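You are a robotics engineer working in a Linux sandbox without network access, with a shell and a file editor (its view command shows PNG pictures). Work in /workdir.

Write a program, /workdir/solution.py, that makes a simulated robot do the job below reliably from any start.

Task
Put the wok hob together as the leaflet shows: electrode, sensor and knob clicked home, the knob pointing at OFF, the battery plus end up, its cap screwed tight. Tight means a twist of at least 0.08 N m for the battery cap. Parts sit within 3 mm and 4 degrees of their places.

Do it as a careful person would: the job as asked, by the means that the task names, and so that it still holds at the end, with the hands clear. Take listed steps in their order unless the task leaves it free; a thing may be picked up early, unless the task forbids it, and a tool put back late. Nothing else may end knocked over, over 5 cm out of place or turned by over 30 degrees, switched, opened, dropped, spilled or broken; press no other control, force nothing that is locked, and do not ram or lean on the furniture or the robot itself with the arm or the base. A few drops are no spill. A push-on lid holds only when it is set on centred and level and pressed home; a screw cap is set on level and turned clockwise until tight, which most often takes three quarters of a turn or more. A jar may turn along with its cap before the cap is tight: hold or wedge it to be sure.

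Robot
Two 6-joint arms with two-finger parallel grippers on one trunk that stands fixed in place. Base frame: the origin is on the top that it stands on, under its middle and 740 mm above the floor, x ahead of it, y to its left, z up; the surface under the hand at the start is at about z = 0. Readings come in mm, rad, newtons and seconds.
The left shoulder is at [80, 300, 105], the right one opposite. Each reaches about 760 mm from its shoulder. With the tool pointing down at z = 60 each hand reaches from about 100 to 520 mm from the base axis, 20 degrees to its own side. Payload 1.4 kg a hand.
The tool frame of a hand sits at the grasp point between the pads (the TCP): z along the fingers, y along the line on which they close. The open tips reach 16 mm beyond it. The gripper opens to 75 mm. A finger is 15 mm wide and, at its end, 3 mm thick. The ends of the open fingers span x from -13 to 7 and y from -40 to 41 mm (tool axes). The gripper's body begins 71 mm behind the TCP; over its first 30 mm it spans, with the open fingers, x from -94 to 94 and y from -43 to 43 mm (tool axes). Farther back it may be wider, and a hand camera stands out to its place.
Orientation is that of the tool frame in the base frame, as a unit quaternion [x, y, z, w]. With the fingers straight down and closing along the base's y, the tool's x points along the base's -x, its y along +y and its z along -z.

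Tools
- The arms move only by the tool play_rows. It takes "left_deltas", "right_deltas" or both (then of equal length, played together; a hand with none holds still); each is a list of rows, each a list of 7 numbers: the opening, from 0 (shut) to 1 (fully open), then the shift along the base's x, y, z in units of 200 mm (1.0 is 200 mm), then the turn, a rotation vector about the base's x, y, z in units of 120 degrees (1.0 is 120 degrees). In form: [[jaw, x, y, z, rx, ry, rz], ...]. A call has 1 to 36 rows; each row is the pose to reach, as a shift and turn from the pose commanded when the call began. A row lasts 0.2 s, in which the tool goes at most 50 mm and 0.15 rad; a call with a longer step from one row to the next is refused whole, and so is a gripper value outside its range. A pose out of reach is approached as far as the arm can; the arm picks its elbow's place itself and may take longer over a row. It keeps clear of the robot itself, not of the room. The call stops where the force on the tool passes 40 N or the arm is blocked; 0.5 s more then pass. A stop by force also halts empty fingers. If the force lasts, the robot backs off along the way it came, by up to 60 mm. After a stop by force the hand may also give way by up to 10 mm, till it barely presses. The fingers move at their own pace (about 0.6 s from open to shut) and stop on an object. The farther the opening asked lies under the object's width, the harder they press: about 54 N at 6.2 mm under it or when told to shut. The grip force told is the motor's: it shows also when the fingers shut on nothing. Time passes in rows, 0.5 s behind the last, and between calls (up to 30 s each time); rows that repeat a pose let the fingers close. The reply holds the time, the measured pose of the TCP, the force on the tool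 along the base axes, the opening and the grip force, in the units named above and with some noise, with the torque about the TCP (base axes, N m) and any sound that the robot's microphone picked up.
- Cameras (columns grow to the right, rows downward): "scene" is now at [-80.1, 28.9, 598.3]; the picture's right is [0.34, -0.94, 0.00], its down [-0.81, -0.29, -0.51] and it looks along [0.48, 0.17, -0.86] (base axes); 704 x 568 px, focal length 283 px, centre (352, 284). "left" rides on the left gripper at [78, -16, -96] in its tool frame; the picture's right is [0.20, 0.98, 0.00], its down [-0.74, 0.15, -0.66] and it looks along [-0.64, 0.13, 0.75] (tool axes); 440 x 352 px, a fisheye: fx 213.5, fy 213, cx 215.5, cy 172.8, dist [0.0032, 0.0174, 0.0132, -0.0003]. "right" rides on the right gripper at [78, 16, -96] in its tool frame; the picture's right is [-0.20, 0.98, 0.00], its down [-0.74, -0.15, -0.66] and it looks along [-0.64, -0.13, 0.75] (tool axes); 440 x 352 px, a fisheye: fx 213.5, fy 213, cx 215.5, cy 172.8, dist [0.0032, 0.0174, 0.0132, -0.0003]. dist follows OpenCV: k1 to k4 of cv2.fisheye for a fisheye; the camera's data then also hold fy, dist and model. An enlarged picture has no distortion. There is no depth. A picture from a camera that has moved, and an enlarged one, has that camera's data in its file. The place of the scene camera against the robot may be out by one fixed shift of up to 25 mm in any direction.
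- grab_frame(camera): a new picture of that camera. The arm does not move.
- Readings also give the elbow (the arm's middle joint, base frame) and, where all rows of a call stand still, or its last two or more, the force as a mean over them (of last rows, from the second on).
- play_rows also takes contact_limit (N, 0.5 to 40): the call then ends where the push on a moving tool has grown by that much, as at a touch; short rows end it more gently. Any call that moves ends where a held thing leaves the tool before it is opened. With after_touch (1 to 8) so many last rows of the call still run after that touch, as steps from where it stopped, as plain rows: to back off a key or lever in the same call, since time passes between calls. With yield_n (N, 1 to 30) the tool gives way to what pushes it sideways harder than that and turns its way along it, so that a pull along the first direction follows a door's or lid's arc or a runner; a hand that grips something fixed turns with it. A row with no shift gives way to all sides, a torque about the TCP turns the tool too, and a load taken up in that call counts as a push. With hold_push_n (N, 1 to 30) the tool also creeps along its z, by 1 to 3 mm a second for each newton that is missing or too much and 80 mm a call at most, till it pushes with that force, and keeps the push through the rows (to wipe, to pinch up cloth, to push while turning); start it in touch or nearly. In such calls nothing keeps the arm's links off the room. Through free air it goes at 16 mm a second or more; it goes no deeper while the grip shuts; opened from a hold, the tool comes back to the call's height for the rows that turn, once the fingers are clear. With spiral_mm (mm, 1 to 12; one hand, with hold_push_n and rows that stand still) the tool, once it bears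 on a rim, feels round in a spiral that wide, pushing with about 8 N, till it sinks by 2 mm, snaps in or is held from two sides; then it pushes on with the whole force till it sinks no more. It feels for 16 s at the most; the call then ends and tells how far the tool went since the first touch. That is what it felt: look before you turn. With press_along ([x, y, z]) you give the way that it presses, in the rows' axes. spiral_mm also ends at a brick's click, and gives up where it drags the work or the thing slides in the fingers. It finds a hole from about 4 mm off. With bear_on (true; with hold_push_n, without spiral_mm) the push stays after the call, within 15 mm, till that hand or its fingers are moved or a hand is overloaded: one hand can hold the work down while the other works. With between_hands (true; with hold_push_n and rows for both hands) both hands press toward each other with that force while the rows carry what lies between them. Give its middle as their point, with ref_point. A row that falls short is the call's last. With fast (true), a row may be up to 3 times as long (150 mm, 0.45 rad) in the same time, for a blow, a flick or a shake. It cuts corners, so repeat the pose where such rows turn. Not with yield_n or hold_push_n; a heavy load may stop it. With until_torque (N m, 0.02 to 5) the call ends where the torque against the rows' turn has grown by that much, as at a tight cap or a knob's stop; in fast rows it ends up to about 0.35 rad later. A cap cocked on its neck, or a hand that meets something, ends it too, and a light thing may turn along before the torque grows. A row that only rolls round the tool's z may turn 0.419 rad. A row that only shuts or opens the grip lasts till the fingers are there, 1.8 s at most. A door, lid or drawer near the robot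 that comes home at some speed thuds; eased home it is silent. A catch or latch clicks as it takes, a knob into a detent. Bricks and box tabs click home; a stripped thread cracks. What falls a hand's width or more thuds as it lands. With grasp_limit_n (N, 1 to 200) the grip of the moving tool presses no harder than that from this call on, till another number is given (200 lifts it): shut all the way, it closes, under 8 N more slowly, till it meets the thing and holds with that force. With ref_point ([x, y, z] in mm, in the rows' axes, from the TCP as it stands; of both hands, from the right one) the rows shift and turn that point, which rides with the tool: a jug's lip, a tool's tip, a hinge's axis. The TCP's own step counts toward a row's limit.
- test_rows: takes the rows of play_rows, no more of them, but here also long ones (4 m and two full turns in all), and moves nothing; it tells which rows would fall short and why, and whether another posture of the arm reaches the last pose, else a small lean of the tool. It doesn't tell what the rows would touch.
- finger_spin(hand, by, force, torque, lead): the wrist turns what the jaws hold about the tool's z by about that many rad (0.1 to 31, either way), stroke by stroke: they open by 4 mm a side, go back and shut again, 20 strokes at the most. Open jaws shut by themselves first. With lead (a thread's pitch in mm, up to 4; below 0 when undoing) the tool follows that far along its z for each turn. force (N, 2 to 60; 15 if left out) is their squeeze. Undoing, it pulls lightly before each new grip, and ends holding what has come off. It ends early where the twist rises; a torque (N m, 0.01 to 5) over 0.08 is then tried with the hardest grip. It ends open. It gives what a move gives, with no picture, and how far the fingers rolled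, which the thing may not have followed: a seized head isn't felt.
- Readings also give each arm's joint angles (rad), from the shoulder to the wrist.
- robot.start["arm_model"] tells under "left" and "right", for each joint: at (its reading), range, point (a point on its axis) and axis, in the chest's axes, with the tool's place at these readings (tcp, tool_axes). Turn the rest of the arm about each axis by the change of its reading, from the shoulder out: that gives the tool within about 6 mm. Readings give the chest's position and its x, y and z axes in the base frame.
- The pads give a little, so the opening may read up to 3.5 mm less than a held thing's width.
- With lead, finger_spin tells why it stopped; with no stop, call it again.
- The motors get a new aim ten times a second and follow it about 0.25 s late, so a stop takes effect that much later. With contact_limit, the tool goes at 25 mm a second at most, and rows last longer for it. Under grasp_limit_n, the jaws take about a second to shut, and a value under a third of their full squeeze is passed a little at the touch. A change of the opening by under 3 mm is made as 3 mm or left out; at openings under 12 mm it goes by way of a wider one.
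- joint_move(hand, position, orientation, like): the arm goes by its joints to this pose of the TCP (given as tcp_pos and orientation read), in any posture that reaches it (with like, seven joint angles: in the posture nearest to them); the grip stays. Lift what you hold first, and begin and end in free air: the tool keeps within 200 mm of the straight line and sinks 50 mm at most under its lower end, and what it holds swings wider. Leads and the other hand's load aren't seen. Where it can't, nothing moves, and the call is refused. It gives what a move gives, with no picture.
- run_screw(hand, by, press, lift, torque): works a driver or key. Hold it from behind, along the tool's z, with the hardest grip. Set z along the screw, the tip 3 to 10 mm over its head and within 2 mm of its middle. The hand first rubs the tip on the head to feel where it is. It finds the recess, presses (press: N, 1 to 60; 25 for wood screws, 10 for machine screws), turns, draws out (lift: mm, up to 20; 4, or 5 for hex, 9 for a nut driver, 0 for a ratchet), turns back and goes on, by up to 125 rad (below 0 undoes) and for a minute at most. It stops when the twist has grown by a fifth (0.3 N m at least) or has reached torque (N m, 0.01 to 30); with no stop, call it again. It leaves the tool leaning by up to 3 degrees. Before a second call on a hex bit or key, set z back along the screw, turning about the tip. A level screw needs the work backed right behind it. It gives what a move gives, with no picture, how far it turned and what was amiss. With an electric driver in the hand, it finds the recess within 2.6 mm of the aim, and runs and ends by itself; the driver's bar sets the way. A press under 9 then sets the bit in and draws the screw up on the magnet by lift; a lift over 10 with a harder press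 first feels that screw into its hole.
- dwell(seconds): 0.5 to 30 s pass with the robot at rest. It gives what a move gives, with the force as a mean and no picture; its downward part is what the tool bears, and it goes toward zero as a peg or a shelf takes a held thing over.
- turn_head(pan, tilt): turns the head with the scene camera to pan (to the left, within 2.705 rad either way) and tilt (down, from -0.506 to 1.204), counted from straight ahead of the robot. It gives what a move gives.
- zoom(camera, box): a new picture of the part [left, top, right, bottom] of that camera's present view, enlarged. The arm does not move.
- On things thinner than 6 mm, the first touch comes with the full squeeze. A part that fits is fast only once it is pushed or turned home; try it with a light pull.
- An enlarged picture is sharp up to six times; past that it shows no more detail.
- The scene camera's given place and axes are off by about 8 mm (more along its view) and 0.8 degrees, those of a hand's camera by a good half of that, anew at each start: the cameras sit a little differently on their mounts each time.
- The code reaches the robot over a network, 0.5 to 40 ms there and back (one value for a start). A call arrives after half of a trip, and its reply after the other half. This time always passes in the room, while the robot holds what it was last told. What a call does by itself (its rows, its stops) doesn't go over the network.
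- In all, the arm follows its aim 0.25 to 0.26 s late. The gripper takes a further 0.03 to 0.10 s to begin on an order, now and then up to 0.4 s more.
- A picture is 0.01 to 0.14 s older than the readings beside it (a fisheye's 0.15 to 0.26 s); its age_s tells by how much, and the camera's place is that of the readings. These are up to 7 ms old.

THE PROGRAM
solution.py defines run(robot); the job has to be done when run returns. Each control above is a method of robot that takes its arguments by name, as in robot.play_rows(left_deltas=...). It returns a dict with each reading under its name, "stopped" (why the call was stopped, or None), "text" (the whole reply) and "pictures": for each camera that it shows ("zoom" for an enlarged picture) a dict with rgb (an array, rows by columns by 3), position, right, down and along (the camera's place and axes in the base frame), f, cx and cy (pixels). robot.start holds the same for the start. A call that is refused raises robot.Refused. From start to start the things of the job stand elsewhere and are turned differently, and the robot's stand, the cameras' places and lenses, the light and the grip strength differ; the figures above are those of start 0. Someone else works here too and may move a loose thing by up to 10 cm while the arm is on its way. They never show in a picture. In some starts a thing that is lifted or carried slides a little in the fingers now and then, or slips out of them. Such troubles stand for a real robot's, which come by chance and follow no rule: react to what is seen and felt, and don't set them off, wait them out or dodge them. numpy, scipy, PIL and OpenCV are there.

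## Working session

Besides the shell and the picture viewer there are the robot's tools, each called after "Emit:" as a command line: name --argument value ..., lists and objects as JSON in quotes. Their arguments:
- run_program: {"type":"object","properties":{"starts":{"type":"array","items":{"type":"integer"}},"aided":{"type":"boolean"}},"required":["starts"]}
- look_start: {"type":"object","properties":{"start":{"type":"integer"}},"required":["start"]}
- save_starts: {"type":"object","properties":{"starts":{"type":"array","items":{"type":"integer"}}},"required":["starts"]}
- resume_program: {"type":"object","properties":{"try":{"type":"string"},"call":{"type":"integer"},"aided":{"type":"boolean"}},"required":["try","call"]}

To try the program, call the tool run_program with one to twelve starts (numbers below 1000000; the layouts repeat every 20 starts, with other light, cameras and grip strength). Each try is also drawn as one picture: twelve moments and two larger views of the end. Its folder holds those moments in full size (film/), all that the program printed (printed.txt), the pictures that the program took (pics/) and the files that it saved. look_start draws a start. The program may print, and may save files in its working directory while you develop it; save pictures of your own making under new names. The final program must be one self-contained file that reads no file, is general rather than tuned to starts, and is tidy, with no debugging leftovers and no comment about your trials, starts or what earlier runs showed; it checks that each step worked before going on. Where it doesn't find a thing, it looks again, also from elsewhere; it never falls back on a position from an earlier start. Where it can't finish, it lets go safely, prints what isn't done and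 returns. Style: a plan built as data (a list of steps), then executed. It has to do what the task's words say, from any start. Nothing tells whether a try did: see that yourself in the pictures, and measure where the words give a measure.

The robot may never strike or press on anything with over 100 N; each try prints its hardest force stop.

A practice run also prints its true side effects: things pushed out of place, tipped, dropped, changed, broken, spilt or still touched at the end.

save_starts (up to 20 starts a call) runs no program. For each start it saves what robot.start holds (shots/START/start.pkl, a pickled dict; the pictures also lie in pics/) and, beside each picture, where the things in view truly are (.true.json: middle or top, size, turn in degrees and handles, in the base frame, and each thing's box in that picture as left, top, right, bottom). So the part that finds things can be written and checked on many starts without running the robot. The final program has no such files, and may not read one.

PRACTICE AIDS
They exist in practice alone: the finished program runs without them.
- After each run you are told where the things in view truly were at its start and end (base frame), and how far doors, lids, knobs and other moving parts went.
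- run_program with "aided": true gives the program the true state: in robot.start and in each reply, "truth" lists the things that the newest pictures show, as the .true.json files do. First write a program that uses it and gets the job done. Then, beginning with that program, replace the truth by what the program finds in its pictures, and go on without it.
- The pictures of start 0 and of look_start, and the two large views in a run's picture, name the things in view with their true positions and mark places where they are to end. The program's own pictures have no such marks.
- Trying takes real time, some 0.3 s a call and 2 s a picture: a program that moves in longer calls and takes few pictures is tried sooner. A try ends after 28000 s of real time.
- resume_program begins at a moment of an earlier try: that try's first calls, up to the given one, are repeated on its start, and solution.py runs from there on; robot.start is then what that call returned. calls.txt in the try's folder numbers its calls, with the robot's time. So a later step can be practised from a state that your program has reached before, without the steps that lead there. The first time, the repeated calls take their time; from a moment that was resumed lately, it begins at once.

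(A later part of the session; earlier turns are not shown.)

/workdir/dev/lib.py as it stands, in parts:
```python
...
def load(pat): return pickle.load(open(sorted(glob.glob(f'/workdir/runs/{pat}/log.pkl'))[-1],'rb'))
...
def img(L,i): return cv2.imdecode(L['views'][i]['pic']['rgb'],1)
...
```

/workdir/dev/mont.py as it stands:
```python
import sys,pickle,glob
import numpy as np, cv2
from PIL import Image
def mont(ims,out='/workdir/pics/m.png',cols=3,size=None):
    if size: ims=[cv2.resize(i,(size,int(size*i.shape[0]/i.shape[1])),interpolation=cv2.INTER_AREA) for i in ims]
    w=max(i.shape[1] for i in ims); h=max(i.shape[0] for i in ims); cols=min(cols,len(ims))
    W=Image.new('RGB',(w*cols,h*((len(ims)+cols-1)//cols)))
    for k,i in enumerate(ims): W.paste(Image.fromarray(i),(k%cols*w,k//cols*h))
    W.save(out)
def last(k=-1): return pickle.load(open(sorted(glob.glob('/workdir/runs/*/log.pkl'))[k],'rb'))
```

Emit:
run_program --starts '[130,131,132,133,134,135,136,137,138,139]'

```text
start 130: the program ran to its end; ended at 985 s after 1076 calls; force stops 0; side effects: none; picture: runs/034_start130/film.png
truly, at the start (base frame, mm): burner head middle [464.0, -175.0, 32.0], turned -90.0 degrees; flame ring middle [464.0, -308.0, 19.0], turned -90.0 degrees; ring cover middle [321.0, -286.0, 19.0], turned -6.0 degrees; inner flame crown middle [204.0, -127.0, 12.0], turned -180.0 degrees; inner flame cover middle [167.0, -335.0, 8.0], turned -3.0 degrees; wok stand middle [420.0, 285.0, 49.0], turned -90.0 degrees; knob collar middle [280.0, 316.0, 17.0], turned -17.0 degrees; hob battery middle [247.0, -335.0, 37.0], turned -90.0 degrees; spark electrode middle [278.0, -159.0, 18.0], turned -116.0 degrees; flame sensor middle [183.0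, -234.0, 7.0], turned -166.0 degrees; hob knob middle [204.0, 187.0, 20.0], turned -88.0 degrees; battery cap middle [252.0, 458.0, 13.0], turned -50.0 degrees; orange t-shirt middle [368.0, -478.0, 36.0], its own corners (two of the hem, then the upper outer ends) [[372.0, -557.0, 5.0], [364.0, -485.0, 5.0], [466.0, -429.0, 5.0], [291.0, -533.0, 5.0]], the middle of its top edge [391.0, -394.0, 9.0], 21% lying open; washing basket middle [377.0, -481.0, 40.0], turned 0.0 degrees; gas rail leaflet middle [641.0, 265.0, 133.0], turned -90.0 degrees; wok hob case middle [372.0, 30.0, 53.0], turned -90.0 degrees
truly, at the end (base frame, mm): burner head middle [407.0, 30.0, 100.0], turned -62.0 degrees; flame ring middle [406.0, 30.0, 105.0], turned -43.0 degrees; ring cover middle [407.0, 30.0, 113.0], turned 61.0 degrees; inner flame crown middle [407.0, 31.0, 121.0], turned -165.0 degrees; inner flame cover middle [407.0, 31.0, 133.0], turned 31.0 degrees; wok stand middle [408.0, 31.0, 109.0], turned -90.0 degrees; knob collar middle [272.0, -45.0, 77.0], turned -106.0 degrees; hob battery middle [273.0, 105.0, 67.0], turned 24.0 degrees; spark electrode middle [361.0, 74.0, 97.0], turned 81.0 degrees; flame sensor middle [361.0, -14.0, 98.0], turned -67.0 degrees; hob knob middle [272.0, -45.0, 95.0], turned -90.0 degrees; battery cap middle [272.0, 105.0, 85.0], turned -154.0 degrees; orange t-shirt middle [368.0, -478.0, 36.0], its own corners (two of the hem, then the upper outer ends) [[372.0, -557.0, 5.0], [364.0, -485.0, 5.0], [466.0, -429.0, 5.0], [291.0, -533.0, 5.0]], the middle of its top edge [391.0, -394.0, 9.0], 21% lying open; washing basket middle [377.0, -481.0, 40.0], turned 0.0 degrees; checked tea towel middle [405.0, 570.0, 21.0], its own corners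 [[261.0, 570.0, 1.0], [417.0, 506.0, 1.0], [503.0, 634.0, 1.0], [368.0, 613.0, 4.0]], 22% lying open; gas rail leaflet middle [641.0, 265.0, 133.0], turned -90.0 degrees
electrode: the electrode is not seen in the hand
knob: the knob is not where it was
The hob is assembled.

start 131: the program ran to its end; ended at 107 s after 90 calls; force stops 0; side effects: none; picture: runs/034_start131/film.png
truly, at the start (base frame, mm): burner head middle [464.0, 25.0, 32.0], turned -90.0 degrees; flame ring middle [464.0, -108.0, 19.0], turned -90.0 degrees; ring cover middle [323.0, -92.0, 19.0], turned -18.0 degrees; inner flame crown middle [371.0, 21.0, 23.0], turned 141.0 degrees; inner flame cover middle [158.0, -62.0, 8.0], turned 108.0 degrees; wok stand middle [420.0, 485.0, 49.0], turned -90.0 degrees; knob collar middle [317.0, 635.0, 14.0], turned 33.0 degrees; hob battery middle [175.0, -148.0, 25.0], turned -69.0 degrees; spark electrode middle [206.0, 58.0, 6.0], turned 159.0 degrees; flame sensor middle [203.0, -115.0, 10.0], turned -164.0 degrees; battery cap middle [197.0, 529.0, 13.0], turned -67.0 degrees; orange t-shirt middle [368.0, -278.0, 36.0], its own corners (two of the hem, then the upper outer ends) [[372.0, -357.0, 5.0], [364.0, -285.0, 5.0], [466.0, -229.0, 5.0], [291.0, -333.0, 5.0]], the middle of its top edge [391.0, -194.0, 9.0], 21% lying open; wok hob case middle [372.0, 230.0, 53.0], turned -90.0 degrees; washing basket middle [377.0, -281.0, 40.0], turned 0.0 degrees; wok hob work board middle [372.0, 230.0, 13.0], turned -90.0 degrees; gas rail leaflet middle [641.0, 465.0, 133.0], turned -90.0 degrees
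truly, at the end (base frame, mm): burner head middle [464.0, 25.0, 32.0], turned -90.0 degrees; flame ring middle [464.0, -108.0, 19.0], turned -90.0 degrees; ring cover middle [323.0, -92.0, 19.0], turned -18.0 degrees; inner flame crown middle [371.0, 21.0, 23.0], turned 141.0 degrees; inner flame cover middle [158.0, -62.0, 8.0], turned 108.0 degrees; wok stand middle [420.0, 485.0, 49.0], turned -90.0 degrees; knob collar middle [317.0, 635.0, 14.0], turned 33.0 degrees; hob battery middle [175.0, -148.0, 25.0], turned -69.0 degrees; spark electrode middle [206.0, 58.0, 6.0], turned 159.0 degrees; flame sensor middle [203.0, -115.0, 10.0], turned -164.0 degrees; hob knob middle [157.0, 392.0, 13.0], turned -73.0 degrees; battery cap middle [197.0, 529.0, 13.0], turned -67.0 degrees; wok hob case middle [372.0, 230.0, 53.0], turned -90.0 degrees; orange t-shirt middle [368.0, -278.0, 36.0], its own corners (two of the hem, then the upper outer ends) [[372.0, -357.0, 5.0], [364.0, -285.0, 5.0], [466.0, -229.0, 5.0], [291.0, -333.0, 5.0]], the middle of its top edge [391.0, -194.0, 9.0], 21% lying open; washing basket middle [377.0, -281.0, 40.0], turned 0.0 degrees; wok hob work board middle [372.0, 230.0, 13.0], turned -90.0 degrees
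the right camera does not make out the hob
Not done: electrode, sensor, burner head, flame ring, ring cover, crown, crown cover, collar, battery, knob, battery cap, wok stand

start 132: the program ran to its end; ended at 876 s after 986 calls; force stops 0; side effects: none; picture: runs/034_start132/film.png
truly, at the start (base frame, mm): burner head middle [464.0, 25.0, 32.0], turned -90.0 degrees; flame ring middle [464.0, -108.0, 19.0], turned -90.0 degrees; ring cover middle [336.0, -108.0, 19.0], turned -90.0 degrees; inner flame crown middle [348.0, 1.0, 23.0], turned -94.0 degrees; inner flame cover middle [227.0, 58.0, 20.0], turned 147.0 degrees; wok stand middle [420.0, 485.0, 49.0], turned -90.0 degrees; knob collar middle [382.0, 622.0, 17.0], turned -16.0 degrees; hob battery middle [176.0, -138.0, 25.0], turned -159.0 degrees; spark electrode middle [155.0, -41.0, 6.0], turned -159.0 degrees; flame sensor middle [158.0, -87.0, 7.0], turned 58.0 degrees; hob knob middle [206.0, 446.0, 21.0], turned -94.0 degrees; battery cap middle [172.0, 597.0, 13.0], turned -35.0 degrees; orange t-shirt middle [368.0, -278.0, 36.0], its own corners (two of the hem, then the upper outer ends) [[372.0, -357.0, 5.0], [364.0, -285.0, 5.0], [466.0, -229.0, 5.0], [291.0, -333.0, 5.0]], the middle of its top edge [391.0, -194.0, 9.0], 21% lying open; wok hob case middle [372.0, 230.0, 53.0], turned -90.0 degrees; washing basket middle [377.0, -281.0, 40.0], turned 0.0 degrees; wok hob work board middle [372.0, 230.0, 13.0], turned -90.0 degrees
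truly, at the end (base frame, mm): burner head middle [407.0, 230.0, 100.0], turned -62.0 degrees; flame ring middle [402.0, 219.0, 108.0], turned -41.0 degrees; ring cover middle [419.0, 229.0, 123.0], turned -55.0 degrees; inner flame crown middle [408.0, 230.0, 121.0], turned -88.0 degrees; inner flame cover middle [408.0, 230.0, 133.0], turned -157.0 degrees; wok stand middle [409.0, 229.0, 109.0], turned -180.0 degrees; knob collar middle [272.0, 154.0, 77.0], turned -29.0 degrees; hob battery middle [272.0, 305.0, 67.0], turned -47.0 degrees; spark electrode middle [360.0, 274.0, 97.0], turned -129.0 degrees; flame sensor middle [361.0, 186.0, 98.0], turned -30.0 degrees; hob knob middle [272.0, 154.0, 95.0], turned -90.0 degrees; battery cap middle [271.0, 304.0, 85.0], turned -100.0 degrees; orange t-shirt middle [368.0, -278.0, 36.0], its own corners (two of the hem, then the upper outer ends) [[372.0, -357.0, 5.0], [364.0, -285.0, 5.0], [466.0, -229.0, 5.0], [291.0, -333.0, 5.0]], the middle of its top edge [391.0, -194.0, 9.0], 21% lying open; washing basket middle [377.0, -281.0, 40.0], turned 0.0 degrees; wok hob case middle [371.0, 230.0, 53.0], turned -90.0 degrees; wok hob work board middle [372.0, 230.0, 13.0], turned -90.0 degrees
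burner head: the left arm was halted: stopped in row 7 (left hand): the held thing left the tool; the commanded pose is now the measured one
The hob is assembled.

start 133: the program ran to its end; ended at 947 s after 998 calls; force stops 0; side effects: none; picture: runs/034_start133/film.png
truly, at the start (base frame, mm): burner head middle [464.0, -75.0, 32.0], turned -90.0 degrees; flame ring middle [464.0, -208.0, 19.0], turned -90.0 degrees; ring cover middle [336.0, -208.0, 19.0], turned -90.0 degrees; inner flame crown middle [369.0, -40.0, 23.0], turned 75.0 degrees; inner flame cover middle [257.0, -67.0, 20.0], turned -162.0 degrees; wok stand middle [408.0, 401.0, 49.0], turned -179.0 degrees; knob collar middle [262.0, 390.0, 17.0], turned -90.0 degrees; hob battery middle [188.0, -274.0, 25.0], turned 158.0 degrees; spark electrode middle [206.0, -130.0, 6.0], turned -24.0 degrees; flame sensor middle [182.0, -191.0, 7.0], turned -61.0 degrees; hob knob middle [186.0, 274.0, 13.0], turned 53.0 degrees; battery cap middle [197.0, 440.0, 13.0], turned -167.0 degrees; orange t-shirt middle [368.0, -378.0, 36.0], its own corners (two of the hem, then the upper outer ends) [[372.0, -457.0, 5.0], [364.0, -385.0, 5.0], [466.0, -329.0, 5.0], [291.0, -433.0, 5.0]], the middle of its top edge [391.0, -294.0, 9.0], 21% lying open; washing basket middle [377.0, -381.0, 40.0], turned 0.0 degrees; wok hob case middle [372.0, 130.0, 53.0], turned -90.0 degrees; wok hob work board middle [372.0, 130.0, 13.0], turned -90.0 degrees
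truly, at the end (base frame, mm): burner head middle [407.0, 130.0, 100.0], turned -96.0 degrees; flame ring middle [408.0, 130.0, 105.0], turned -4.0 degrees; ring cover middle [408.0, 130.0, 113.0], turned -36.0 degrees; inner flame crown middle [407.0, 131.0, 121.0], turned 124.0 degrees; inner flame cover middle [407.0, 130.0, 133.0], turned -130.0 degrees; wok stand middle [406.0, 130.0, 109.0], turned 90.0 degrees; knob collar middle [271.0, 55.0, 77.0], turned 178.0 degrees; hob battery middle [271.0, 205.0, 67.0], turned -103.0 degrees; spark electrode middle [361.0, 174.0, 97.0], turned 147.0 degrees; flame sensor middle [361.0, 86.0, 98.0], turned -60.0 degrees; hob knob middle [272.0, 55.0, 95.0], turned -90.0 degrees; battery cap middle [272.0, 205.0, 85.0], turned 75.0 degrees; orange t-shirt middle [368.0, -378.0, 36.0], its own corners (two of the hem, then the upper outer ends) [[372.0, -457.0, 5.0], [364.0, -385.0, 5.0], [466.0, -329.0, 5.0], [291.0, -433.0, 5.0]], the middle of its top edge [391.0, -294.0, 9.0], 21% lying open; washing basket middle [377.0, -381.0, 40.0], turned 0.0 degrees; gas rail leaflet middle [641.0, 365.0, 133.0], turned -90.0 degrees; wok hob case middle [372.0, 130.0, 53.0], turned -90.0 degrees
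The hob is assembled.

start 134: the program ran to its end; ended at 837 s after 922 calls; force stops 0; side effects: none; picture: runs/034_start134/film.png
truly, at the start (base frame, mm): burner head middle [457.0, -89.0, 32.0], turned -2.0 degrees; flame ring middle [464.0, -208.0, 19.0], turned -90.0 degrees; ring cover middle [336.0, -208.0, 19.0], turned -90.0 degrees; inner flame crown middle [323.0, -44.0, 23.0], turned -50.0 degrees; inner flame cover middle [173.0, -43.0, 8.0], turned -159.0 degrees; wok stand middle [420.0, 385.0, 49.0], turned -90.0 degrees; knob collar middle [262.0, 390.0, 17.0], turned -90.0 degrees; hob battery middle [170.0, -239.0, 25.0], turned -67.0 degrees; spark electrode middle [164.0, -137.0, 6.0], turned 109.0 degrees; flame sensor middle [247.0, -180.0, 36.0], turned -90.0 degrees; hob knob middle [186.0, 258.0, 13.0], turned 98.0 degrees; orange t-shirt middle [368.0, -378.0, 36.0], its own corners (two of the hem, then the upper outer ends) [[372.0, -457.0, 5.0], [364.0, -385.0, 5.0], [466.0, -329.0, 5.0], [291.0, -433.0, 5.0]], the middle of its top edge [391.0, -294.0, 9.0], 21% lying open; washing basket middle [377.0, -381.0, 40.0], turned 0.0 degrees; wok hob case middle [372.0, 130.0, 53.0], turned -90.0 degrees; wok hob work board middle [372.0, 130.0, 13.0], turned -90.0 degrees; gas rail leaflet middle [641.0, 365.0, 133.0], turned -90.0 degrees
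truly, at the end (base frame, mm): burner head middle [407.0, 130.0, 100.0], turned 10.0 degrees; flame ring middle [407.0, 129.0, 105.0], turned -15.0 degrees; ring cover middle [409.0, 129.0, 113.0], turned -31.0 degrees; inner flame crown middle [408.0, 130.0, 121.0], turned 12.0 degrees; inner flame cover middle [408.0, 130.0, 133.0], turned -112.0 degrees; wok stand middle [405.0, 130.0, 109.0], turned -180.0 degrees; knob collar middle [271.0, 55.0, 77.0], turned -164.0 degrees; spark electrode middle [361.0, 174.0, 97.0], turned 114.0 degrees; flame sensor middle [361.0, 86.0, 98.0], turned -57.0 degrees; hob knob middle [272.0, 55.0, 95.0], turned -90.0 degrees; battery cap middle [272.0, 205.0, 85.0], turned 2.0 degrees; orange t-shirt middle [368.0, -378.0, 36.0], its own corners (two of the hem, then the upper outer ends) [[372.0, -457.0, 5.0], [364.0, -385.0, 5.0], [466.0, -329.0, 5.0], [291.0, -433.0, 5.0]], the middle of its top edge [391.0, -294.0, 9.0], 21% lying open; washing basket middle [377.0, -381.0, 40.0], turned 0.0 degrees; gas rail leaflet middle [641.0, 365.0, 133.0], turned -90.0 degrees; wok hob case middle [372.0, 130.0, 53.0], turned -90.0 degrees; light switch rocker middle [735.0, -400.0, 583.0], turned to 7.0 degrees (shut -7.0, open 7.0)
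truly, parts that move: light switch rocker turns from -7 (shut) to 7 (open) degrees: 7 at the start, 7 to 7 on the way, 7 at the end
electrode: the left arm was halted: out of reach, approached as far as the arm can: row 1 (row 1: the arm would meet the robot's body; short by 7.0 mm and 0.0 rad)
The hob is assembled.

start 135: the program ran to its end; ended at 921 s after 1062 calls; force stops 0; side effects: none; picture: runs/034_start135/film.png
truly, at the start (base frame, mm): burner head middle [464.0, -225.0, 32.0], turned -90.0 degrees; flame ring middle [464.0, -358.0, 19.0], turned -90.0 degrees; ring cover middle [336.0, -358.0, 19.0], turned -90.0 degrees; inner flame crown middle [187.0, -177.0, 11.0], turned 70.0 degrees; inner flame cover middle [161.0, -264.0, 8.0], turned -31.0 degrees; wok stand middle [433.0, 282.0, 49.0], turned -94.0 degrees; knob collar middle [280.0, 255.0, 17.0], turned 120.0 degrees; spark electrode middle [278.0, -269.0, 18.0], turned -178.0 degrees; flame sensor middle [201.0, -331.0, 7.0], turned 62.0 degrees; hob knob middle [163.0, 184.0, 13.0], turned 14.0 degrees; battery cap middle [224.0, 340.0, 25.0], turned -103.0 degrees; wok hob leaflet middle [641.0, -255.0, 133.0], turned -90.0 degrees; checked tea towel middle [405.0, 520.0, 21.0], its own corners [[261.0, 520.0, 1.0], [417.0, 456.0, 1.0], [503.0, 584.0, 1.0], [368.0, 563.0, 4.0]], 22% lying open; orange t-shirt middle [368.0, -528.0, 36.0], its own corners (two of the hem, then the upper outer ends) [[372.0, -607.0, 5.0], [364.0, -535.0, 5.0], [466.0, -479.0, 5.0], [291.0, -583.0, 5.0]], the middle of its top edge [391.0, -444.0, 9.0], 21% lying open; gas rail leaflet middle [641.0, 215.0, 133.0], turned -90.0 degrees; washing basket middle [377.0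, -531.0, 40.0], turned 0.0 degrees
truly, at the end (base frame, mm): burner head middle [408.0, -20.0, 100.0], turned -72.0 degrees; flame ring middle [407.0, -20.0, 105.0], turned -30.0 degrees; ring cover middle [407.0, -20.0, 113.0], turned -23.0 degrees; inner flame crown middle [408.0, -20.0, 121.0], turned 78.0 degrees; inner flame cover middle [408.0, -20.0, 133.0], turned 66.0 degrees; wok stand middle [408.0, -20.0, 109.0], turned 180.0 degrees; knob collar middle [272.0, -95.0, 77.0], turned 44.0 degrees; spark electrode middle [361.0, 24.0, 97.0], turned 100.0 degrees; flame sensor middle [361.0, -64.0, 98.0], turned -100.0 degrees; hob knob middle [272.0, -95.0, 95.0], turned -90.0 degrees; battery cap middle [272.0, 55.0, 85.0], turned 165.0 degrees; orange t-shirt middle [368.0, -528.0, 36.0], its own corners (two of the hem, then the upper outer ends) [[372.0, -607.0, 5.0], [364.0, -535.0, 5.0], [466.0, -479.0, 5.0], [291.0, -583.0, 5.0]], the middle of its top edge [391.0, -444.0, 9.0], 21% lying open; checked tea towel middle [405.0, 520.0, 21.0], its own corners [[261.0, 520.0, 1.0], [417.0, 456.0, 1.0], [503.0, 584.0, 1.0], [368.0, 563.0, 4.0]], 22% lying open; washing basket middle [377.0, -531.0, 40.0], turned 0.0 degrees
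crown cover: the left arm was halted: out of reach, approached as far as the arm can: row 1 (row 1: the arm would meet the other arm; short by 5.0 mm and 0.017 rad)
crown cover: the left arm was halted: out of reach, approached as far as the arm can: row 4 (row 4: the arm would meet the other arm; short by 1.0 mm and 0.087 rad)
crown cover: the left arm was halted: out of reach, approached as far as the arm can: row 1 (row 1: the arm would meet the other arm; short by 4.0 mm and 0.0 rad)
The hob is assembled.

start 136: the program ran to its end; ended at 872 s after 972 calls; force stops 0; side effects: none; picture: runs/034_start136/film.png
truly, at the start (base frame, mm): burner head middle [464.0, -75.0, 32.0], turned -90.0 degrees; flame ring middle [464.0, -208.0, 19.0], turned -90.0 degrees; ring cover middle [336.0, -208.0, 19.0], turned -90.0 degrees; inner flame crown middle [384.0, -70.0, 23.0], turned -179.0 degrees; inner flame cover middle [149.0, -67.0, 8.0], turned 77.0 degrees; wok stand middle [420.0, 456.0, 49.0], turned -90.0 degrees; knob collar middle [262.0, 390.0, 17.0], turned -90.0 degrees; hob battery middle [150.0, -255.0, 25.0], turned 104.0 degrees; spark electrode middle [203.0, -71.0, 6.0], turned -173.0 degrees; flame sensor middle [205.0, -205.0, 6.0], turned -159.0 degrees; hob knob middle [219.0, 318.0, 25.0], turned -155.0 degrees; orange t-shirt middle [368.0, -378.0, 36.0], its own corners (two of the hem, then the upper outer ends) [[372.0, -457.0, 5.0], [364.0, -385.0, 5.0], [466.0, -329.0, 5.0], [291.0, -433.0, 5.0]], the middle of its top edge [391.0, -294.0, 9.0], 21% lying open; washing basket middle [377.0, -381.0, 40.0], turned 0.0 degrees; wok hob case middle [372.0, 130.0, 53.0], turned -90.0 degrees; wok hob work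 board middle [372.0, 130.0, 13.0], turned -90.0 degrees; gas rail leaflet middle [641.0, 365.0, 133.0], turned -90.0 degrees
truly, at the end (base frame, mm): burner head middle [407.0, 130.0, 100.0], turned -77.0 degrees; flame ring middle [408.0, 130.0, 105.0], turned -71.0 degrees; ring cover middle [409.0, 130.0, 113.0], turned -33.0 degrees; inner flame crown middle [407.0, 130.0, 121.0], turned -173.0 degrees; inner flame cover middle [406.0, 130.0, 133.0], turned 133.0 degrees; wok stand middle [407.0, 129.0, 109.0], turned -180.0 degrees; knob collar middle [271.0, 55.0, 77.0], turned 172.0 degrees; hob battery middle [272.0, 204.0, 67.0], turned -117.0 degrees; spark electrode middle [361.0, 174.0, 97.0], turned 114.0 degrees; flame sensor middle [361.0, 86.0, 98.0], turned -16.0 degrees; hob knob middle [272.0, 55.0, 95.0], turned -90.0 degrees; battery cap middle [272.0, 205.0, 85.0], turned -96.0 degrees; orange t-shirt middle [368.0, -378.0, 36.0], its own corners (two of the hem, then the upper outer ends) [[372.0, -457.0, 5.0], [364.0, -385.0, 5.0], [466.0, -329.0, 5.0], [291.0, -433.0, 5.0]], the middle of its top edge [391.0, -294.0, 9.0], 21% lying open; washing basket middle [377.0, -381.0, 40.0], turned 0.0 degrees; gas rail leaflet middle [641.0, 365.0, 133.0], turned -90.0 degrees; wok hob case middle [372.0, 130.0, 53.0], turned -90.0 degrees
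flame ring: the flame ring is not where it was
The hob is assembled.

start 137: the program ran to its end; ended at 963 s after 1067 calls; force stops 0; side effects: none; picture: runs/034_start137/film.png
truly, at the start (base frame, mm): burner head middle [464.0, -175.0, 32.0], turned -90.0 degrees; flame ring middle [464.0, -308.0, 19.0], turned -90.0 degrees; ring cover middle [336.0, -308.0, 19.0], turned -90.0 degrees; inner flame crown middle [368.0, -164.0, 23.0], turned -161.0 degrees; inner flame cover middle [234.0, -137.0, 20.0], turned -8.0 degrees; wok stand middle [420.0, 285.0, 49.0], turned -90.0 degrees; knob collar middle [276.0, 302.0, 17.0], turned -81.0 degrees; hob battery middle [195.0, -375.0, 25.0], turned 68.0 degrees; spark electrode middle [173.0, -235.0, 6.0], turned -167.0 degrees; flame sensor middle [159.0, -286.0, 7.0], turned -40.0 degrees; hob knob middle [157.0, 156.0, 13.0], turned 66.0 degrees; orange t-shirt middle [368.0, -478.0, 36.0], its own corners (two of the hem, then the upper outer ends) [[372.0, -557.0, 5.0], [364.0, -485.0, 5.0], [466.0, -429.0, 5.0], [291.0, -533.0, 5.0]], the middle of its top edge [391.0, -394.0, 9.0], 21% lying open; washing basket middle [377.0, -481.0, 40.0], turned 0.0 degrees; gas rail leaflet middle [641.0, 265.0, 133.0], turned -90.0 degrees; wok hob leaflet middle [651.0, -191.0, 133.0], turned -91.0 degrees; wok hob case middle [372.0, 30.0, 53.0], turned -90.0 degrees
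truly, at the end (base frame, mm): burner head middle [407.0, 30.0, 100.0], turned -59.0 degrees; flame ring middle [406.0, 30.0, 105.0], turned -40.0 degrees; ring cover middle [407.0, 30.0, 113.0], turned -23.0 degrees; inner flame crown middle [407.0, 30.0, 121.0], turned -141.0 degrees; inner flame cover middle [407.0, 30.0, 133.0], turned -52.0 degrees; wok stand middle [408.0, 28.0, 109.0], turned -90.0 degrees; knob collar middle [272.0, -45.0, 77.0], turned -172.0 degrees; hob battery middle [271.0, 105.0, 67.0], turned -132.0 degrees; spark electrode middle [361.0, 74.0, 97.0], turned 171.0 degrees; flame sensor middle [361.0, -14.0, 98.0], turned -150.0 degrees; hob knob middle [272.0, -45.0, 95.0], turned -90.0 degrees; battery cap middle [272.0, 105.0, 85.0], turned -125.0 degrees; orange t-shirt middle [368.0, -478.0, 36.0], its own corners (two of the hem, then the upper outer ends) [[372.0, -557.0, 5.0], [364.0, -485.0, 5.0], [466.0, -429.0, 5.0], [291.0, -533.0, 5.0]], the middle of its top edge [391.0, -394.0, 9.0], 21% lying open; washing basket middle [377.0, -481.0, 40.0], turned 0.0 degrees; checked tea towel middle [405.0, 570.0, 21.0], its own corners [[261.0, 570.0, 1.0], [417.0, 506.0, 1.0], [503.0, 634.0, 1.0], [368.0, 613.0, 4.0]], 22% lying open; gas rail leaflet middle [641.0, 265.0, 133.0], turned -90.0 degrees
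wok stand: the left arm was halted: stopped in row 6 (left hand): the held thing left the tool; the commanded pose is now the measured one
The hob is assembled.

start 138: the program ran to its end; ended at 939 s after 996 calls; force stops 0; side effects: none; picture: runs/034_start138/film.png
truly, at the start (base frame, mm): burner head middle [464.0, -75.0, 32.0], turned -90.0 degrees; flame ring middle [464.0, -208.0, 19.0], turned -90.0 degrees; ring cover middle [336.0, -208.0, 19.0], turned -90.0 degrees; inner flame crown middle [305.0, -114.0, 23.0], turned 149.0 degrees; inner flame cover middle [154.0, -257.0, 8.0], turned 27.0 degrees; wok stand middle [420.0, 385.0, 49.0], turned -90.0 degrees; knob collar middle [262.0, 390.0, 17.0], turned -90.0 degrees; hob battery middle [209.0, -236.0, 25.0], turned -65.0 degrees; spark electrode middle [205.0, -99.0, 6.0], turned -19.0 degrees; flame sensor middle [153.0, -157.0, 7.0], turned -68.0 degrees; hob knob middle [158.0, 235.0, 13.0], turned 45.0 degrees; battery cap middle [196.0, 473.0, 13.0], turned 45.0 degrees; orange t-shirt middle [368.0, -378.0, 36.0], its own corners (two of the hem, then the upper outer ends) [[372.0, -457.0, 5.0], [364.0, -385.0, 5.0], [466.0, -329.0, 5.0], [291.0, -433.0, 5.0]], the middle of its top edge [391.0, -294.0, 9.0], 21% lying open; washing basket middle [377.0, -381.0, 40.0], turned 0.0 degrees; wok hob case middle [372.0, 130.0, 53.0], turned -90.0 degrees; wok hob work board middle [372.0, 130.0, 13.0], turned -90.0 degrees
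truly, at the end (base frame, mm): burner head middle [407.0, 130.0, 100.0], turned -74.0 degrees; flame ring middle [407.0, 131.0, 105.0], turned -21.0 degrees; ring cover middle [408.0, 130.0, 113.0], turned -72.0 degrees; inner flame crown middle [407.0, 131.0, 121.0], turned -169.0 degrees; inner flame cover middle [407.0, 131.0, 133.0], turned -72.0 degrees; wok stand middle [407.0, 130.0, 109.0], turned -180.0 degrees; knob collar middle [272.0, 55.0, 77.0], turned -175.0 degrees; hob battery middle [272.0, 205.0, 67.0], turned 3.0 degrees; spark electrode middle [361.0, 174.0, 97.0], turned 78.0 degrees; flame sensor middle [361.0, 86.0, 98.0], turned -75.0 degrees; hob knob middle [272.0, 55.0, 95.0], turned -91.0 degrees; battery cap middle [272.0, 205.0, 85.0], turned 0.0 degrees; orange t-shirt middle [368.0, -378.0, 36.0], its own corners (two of the hem, then the upper outer ends) [[372.0, -457.0, 5.0], [364.0, -385.0, 5.0], [466.0, -329.0, 5.0], [291.0, -433.0, 5.0]], the middle of its top edge [391.0, -294.0, 9.0], 21% lying open; washing basket middle [377.0, -381.0, 40.0], turned 0.0 degrees; gas rail leaflet middle [641.0, 365.0, 133.0], turned -90.0 degrees; wok hob case middle [372.0, 130.0, 53.0], turned -90.0 degrees
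The hob is assembled.

start 139: the program ran to its end; ended at 966 s after 1072 calls; force stops 0; side effects: none; picture: runs/034_start139/film.png
truly, at the start (base frame, mm): burner head middle [451.0, -170.0, 32.0], turned -180.0 degrees; flame ring middle [464.0, -308.0, 19.0], turned -90.0 degrees; ring cover middle [336.0, -308.0, 19.0], turned -90.0 degrees; inner flame crown middle [352.0, -170.0, 23.0], turned -90.0 degrees; inner flame cover middle [184.0, -305.0, 8.0], turned -9.0 degrees; wok stand middle [420.0, 285.0, 49.0], turned -90.0 degrees; knob collar middle [262.0, 290.0, 17.0], turned -90.0 degrees; spark electrode middle [231.0, -194.0, 18.0], turned 97.0 degrees; flame sensor middle [160.0, -222.0, 7.0], turned 161.0 degrees; hob knob middle [262.0, 210.0, 25.0], turned -65.0 degrees; battery cap middle [182.0, 336.0, 13.0], turned 168.0 degrees; orange t-shirt middle [368.0, -478.0, 36.0], its own corners (two of the hem, then the upper outer ends) [[372.0, -557.0, 5.0], [364.0, -485.0, 5.0], [466.0, -429.0, 5.0], [291.0, -533.0, 5.0]], the middle of its top edge [391.0, -394.0, 9.0], 21% lying open; washing basket middle [377.0, -481.0, 40.0], turned 0.0 degrees; gas rail leaflet middle [641.0, 265.0, 133.0], turned -90.0 degrees; wok hob leaflet middle [649.0, -237.0, 133.0], turned -91.0 degrees; wok hob case middle [372.0, 30.0, 53.0], turned -90.0 degrees
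truly, at the end (base frame, mm): burner head middle [407.0, 30.0, 100.0], turned -152.0 degrees; flame ring middle [408.0, 30.0, 105.0], turned -37.0 degrees; ring cover middle [409.0, 29.0, 113.0], turned -13.0 degrees; inner flame crown middle [407.0, 30.0, 121.0], turned -95.0 degrees; inner flame cover middle [407.0, 29.0, 133.0], turned 121.0 degrees; wok stand middle [409.0, 29.0, 109.0], turned -90.0 degrees; knob collar middle [271.0, -45.0, 77.0], turned 180.0 degrees; hob battery middle [272.0, 105.0, 67.0], turned 118.0 degrees; spark electrode middle [361.0, 74.0, 97.0], turned 131.0 degrees; flame sensor middle [361.0, -14.0, 98.0], turned -109.0 degrees; hob knob middle [272.0, -45.0, 95.0], turned -90.0 degrees; battery cap middle [272.0, 105.0, 85.0], turned -44.0 degrees; orange t-shirt middle [368.0, -478.0, 36.0], its own corners (two of the hem, then the upper outer ends) [[372.0, -557.0, 5.0], [364.0, -485.0, 5.0], [466.0, -429.0, 5.0], [291.0, -533.0, 5.0]], the middle of its top edge [391.0, -394.0, 9.0], 21% lying open; washing basket middle [377.0, -481.0, 40.0], turned 0.0 degrees; checked tea towel middle [405.0, 570.0, 21.0], its own corners [[261.0, 570.0, 1.0], [417.0, 506.0, 1.0], [503.0, 634.0, 1.0], [368.0, 613.0, 4.0]], 22% lying open; gas rail leaflet middle [641.0, 265.0, 133.0], turned -90.0 degrees
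The hob is assembled.
```

```bash
cd /workdir; cut -c1-200 runs/034_start131/notes.txt | head -40; grep -E "PUT|STATE|TROUBLE|heard|GONE" runs/034_start132/notes.txt | cut -c1-170
```

```text
[10s c5 v1] hob 0.95 [np.float64(0.43), np.float64(0.41), np.float64(0.37), np.float64(0.59), np.float64(0.48), np.float64(0.37), np.float64(0.33), np.float64(0.29), np.float64(0.3), np.float64(0.88),
[11s c7 v3] scene [0.95 0.91 0.91] [-0.5  -0.46 -0.6 ] [-0.03  0.05 -0.04] [382.55 224.11   0.  ]
[16s c10 v5] bearings left 0.92 [324.  379.6] [ -1.86 -19.56  -5.76] [1.83 0.78 1.55]
[20s c13 v7] bearings left 0.93 [389.  387.2] [ 19.24 -12.55 -10.1 ] [ 0.71 -0.89 -0.37]
[24s c16 v9] bearings left 0.88 [383.2 443.4] [ 0.11 -5.96 -0.26] [-1.13  0.12  1.09]
[28s c19 v11] bearings left 0.96 [400.8 366. ] [1.11 0.05 0.89] [0.07 0.06 0.17]
[31s c22 v13] bearings left 0.92 [403.4 406. ] [ 0.57 -0.46  0.43] [-0.11  0.05  0.14]
[33s c25 v15] bearings left 0.92 [463.  416.2] [ 0.28  0.15 -0.06] [0.01 0.06 0.03]
[35s c28 v17] bearings left 0.96 [391.6 380.6] [-0.6   0.61 -0.02] [-0.05  0.04 -0.29]
[35s c28 v17] errors [23.76 -3.64 -1.6 ] [ 0.21 -0.47  0.26 -0.13 -0.31  0.55  2.32 -2.3  -1.87  0.04  0.05  0.04  0.24  0.28  0.26] [ 3.76 -5.95 -7.53] [-0.41 -0.04  0.33]
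[43s c32 v19] bearings right 0.91 [388.  429.8] [ 2.45 12.2  -6.13] [-0.18  2.47  0.64]
[47s c35 v21] bearings right 0.86 [327.  445.4] [13.56  6.82  2.07] [-0.32 -0.23  0.44]
[52s c38 v23] bearings right 0.89 [296.6 386.4] [-4.01  1.8  -1.24] [ 0.75  0.2  -0.15]
[54s c41 v25] bearings right 0.00 [0. 0.] [0. 0. 0.] [0. 0. 0.]
[59s c44 v27] bearings right 0.00 [0. 0.] [0. 0. 0.] [0. 0. 0.]
[62s c47 v29] bearings right 0.00 [0. 0.] [0. 0. 0.] [0. 0. 0.]
[64s c50 v31] bearings right 0.00 [0. 0.] [0. 0. 0.] [0. 0. 0.]
[67s c53 v33] bearings right 0.00 [0. 0.] [0. 0. 0.] [0. 0. 0.]
[69s c56 v35] bearings right 0.00 [0. 0.] [0. 0. 0.] [0. 0. 0.]
[72s c59 v37] bearings right 0.00 [0. 0.] [0. 0. 0.] [0. 0. 0.]
[75s c62 v39] bearings right 0.00 [0. 0.] [0. 0. 0.] [0. 0. 0.]
[77s c65 v41] bearings right 0.00 [0. 0.] [0. 0. 0.] [0. 0. 0.]
[79s c68 v43] bearings right 0.00 [0. 0.] [0. 0. 0.] [0. 0. 0.]
[83s c71 v45] bearings right 0.00 [0. 0.] [0. 0. 0.] [0. 0. 0.]
[85s c74 v47] bearings right 0.00 [0. 0.] [0. 0. 0.] [0. 0. 0.]
[88s c77 v49] bearings right 0.00 [0. 0.] [0. 0. 0.] [0. 0. 0.]
[90s c80 v51] bearings right 0.00 [0. 0.] [0. 0. 0.] [0. 0. 0.]
[93s c83 v53] bearings right 0.00 [0. 0.] [0. 0. 0.] [0. 0. 0.]
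[96s c86 v55] bearings right 0.00 [0. 0.] [0. 0. 0.] [0. 0. 0.]
[99s c89 v57] bearings right 0.00 [0. 0.] [0. 0. 0.] [0. 0. 0.]
[99s c89 v57] wall in calls 89.54 cpu 6.43
[104s c66 v46] STATE
[164s c105 v59]    > play_rows None ['heard: snap']
[174s c113 v62] PUT electrode [0.5  1.77 0.51 0.  ] None
[174s c113 v62] STATE
[221s c153 v75] PUT sensor [150.76 -78.34  90.08   0.  ] None
[221s c153 v75] STATE
[312s c224 v96]    > play_rows None ['heard: snap']
[325s c232 v99] PUT sensor [0.02 0.22 0.25 0.  ] None
[325s c232 v99] STATE
[348s c255 v106]    > play_rows stopped in row 7 (left hand): the held thing left the tool; the commanded pose is now the measured one ['heard: thud', 'stopped in row 7 (
[355s c264 v108] PUT burner head False None
[355s c264 v108] TROUBLE the left arm was halted: stopped in row 7 (left hand): the held thing left the tool; the commanded pose is now the measured one
[355s c264 v108] STATE
[415s c327 v127] PUT burner head [ 0.51 -0.01  0.08  0.  ] None
[415s c327 v127] STATE
[478s c382 v142] PUT flame ring [ 0.24 -0.13  0.09  0.  ] None
[478s c382 v142] STATE
[556s c441 v159] PUT ring cover [1.   0.08 0.16 0.  ] None
[556s c441 v159] STATE
[635s c506 v178] PUT crown [0.92 0.09 0.13 0.  ] None
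[635s c506 v178] STATE
[739s c583 v202] PUT crown cover [0.83 0.25 0.07 0.  ] None
[739s c583 v202] STATE
[807s c631 v218] PUT collar [0.72 0.12 0.51 0.  ] None
[807s c631 v218] STATE
[897s c692 v237] PUT battery [1.   1.5  0.67 0.  ] None
[897s c692 v237] STATE
[1011s c749 v256]    > play_rows None ['heard: snap']
[1024s c757 v259] PUT knob [ 0.09  0.54  0.41 -0.04] None
[1024s c757 v259] STATE
[1429s c903 v278] PUT battery cap [ 0.32 -0.29  0.98  0.  ] None
[1429s c903 v278] STATE
[1538s c982 v295] PUT wok stand [1.7  0.31 0.1  0.47] None
[1538s c982 v295] STATE
```

```bash
cd /workdir/dev; cat sh2.py; python - <<'E'
from lib import *
L=load('034_start132')
ims=[]
for i in (159,178,202,218,237,259,278,295):
    im=img(L,i); ims.append(im)
mont(ims,cols=4,size=390)
L=load('034_start131')
mont([img(L,i) for i in (22,23,24,25,26,27,28,29)],out='/workdir/pics/m2.png',cols=4,size=300)
for i in (22,24,26): print(L['views'][i]['T'], L['views'][i]['arms']['right']['errors'])
for f in L['fixes']['right']: print(np.linalg.eigvalsh(f[2]))
E
```

```text
from lib import *
import sys,lib
ims=[]; lib.mont=lambda i,cols: ims.extend(i)
size,cols=map(int,sys.argv[1:3])
for run,ids in zip(sys.argv[3::2],sys.argv[4::2]): show(load(run),eval(ids),size)
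mont(ims,cols=cols)
[[   0.46    0.03    0.89 -292.9 ]
 [   0.15   -0.99   -0.04 -113.65]
 [   0.88    0.15   -0.46  264.86]
 [   0.      0.      0.      1.  ]] [-5.92 -6.01  0.97 -0.   -0.   -0.01 -0.   -0.   -0.01 -0.04 -0.    0.    0.    0.    0.    0.    0.    0.    4.06  6.21  0.23 -0.01 -0.   -0.  ]
[[   0.22    0.65    0.73 -150.05]
 [   0.42   -0.74    0.53 -280.04]
 [   0.88    0.19   -0.43  258.15]
 [   0.      0.      0.      1.  ]] [  1.11 -10.11   2.36  -0.01  -0.01  -0.    -0.     0.01  -0.01  -0.05  -0.     0.01   0.     0.     0.     0.01   0.01   0.     1.29   8.74  -2.15  -0.    -0.    -0.  ]
[[  -0.4    -0.81   -0.43   51.55]
 [  -0.49   -0.21    0.85 -314.41]
 [  -0.78    0.55   -0.31  264.68]
 [   0.      0.      0.      1.  ]] [  1.11 -10.11   2.36  -0.01  -0.01  -0.    -0.     0.01  -0.01  -0.05  -0.     0.01   0.     0.     0.     0.01   0.01   0.     1.29   8.74  -2.15  -0.    -0.    -0.  ]
[     2.63      4.03      6.72 384738.   425081.22 450326.92]
[     4.59      5.55      7.04 397435.5  425828.   469900.34]
[     3.37      4.73      6.86 388770.56 420347.13 443867.97]
```

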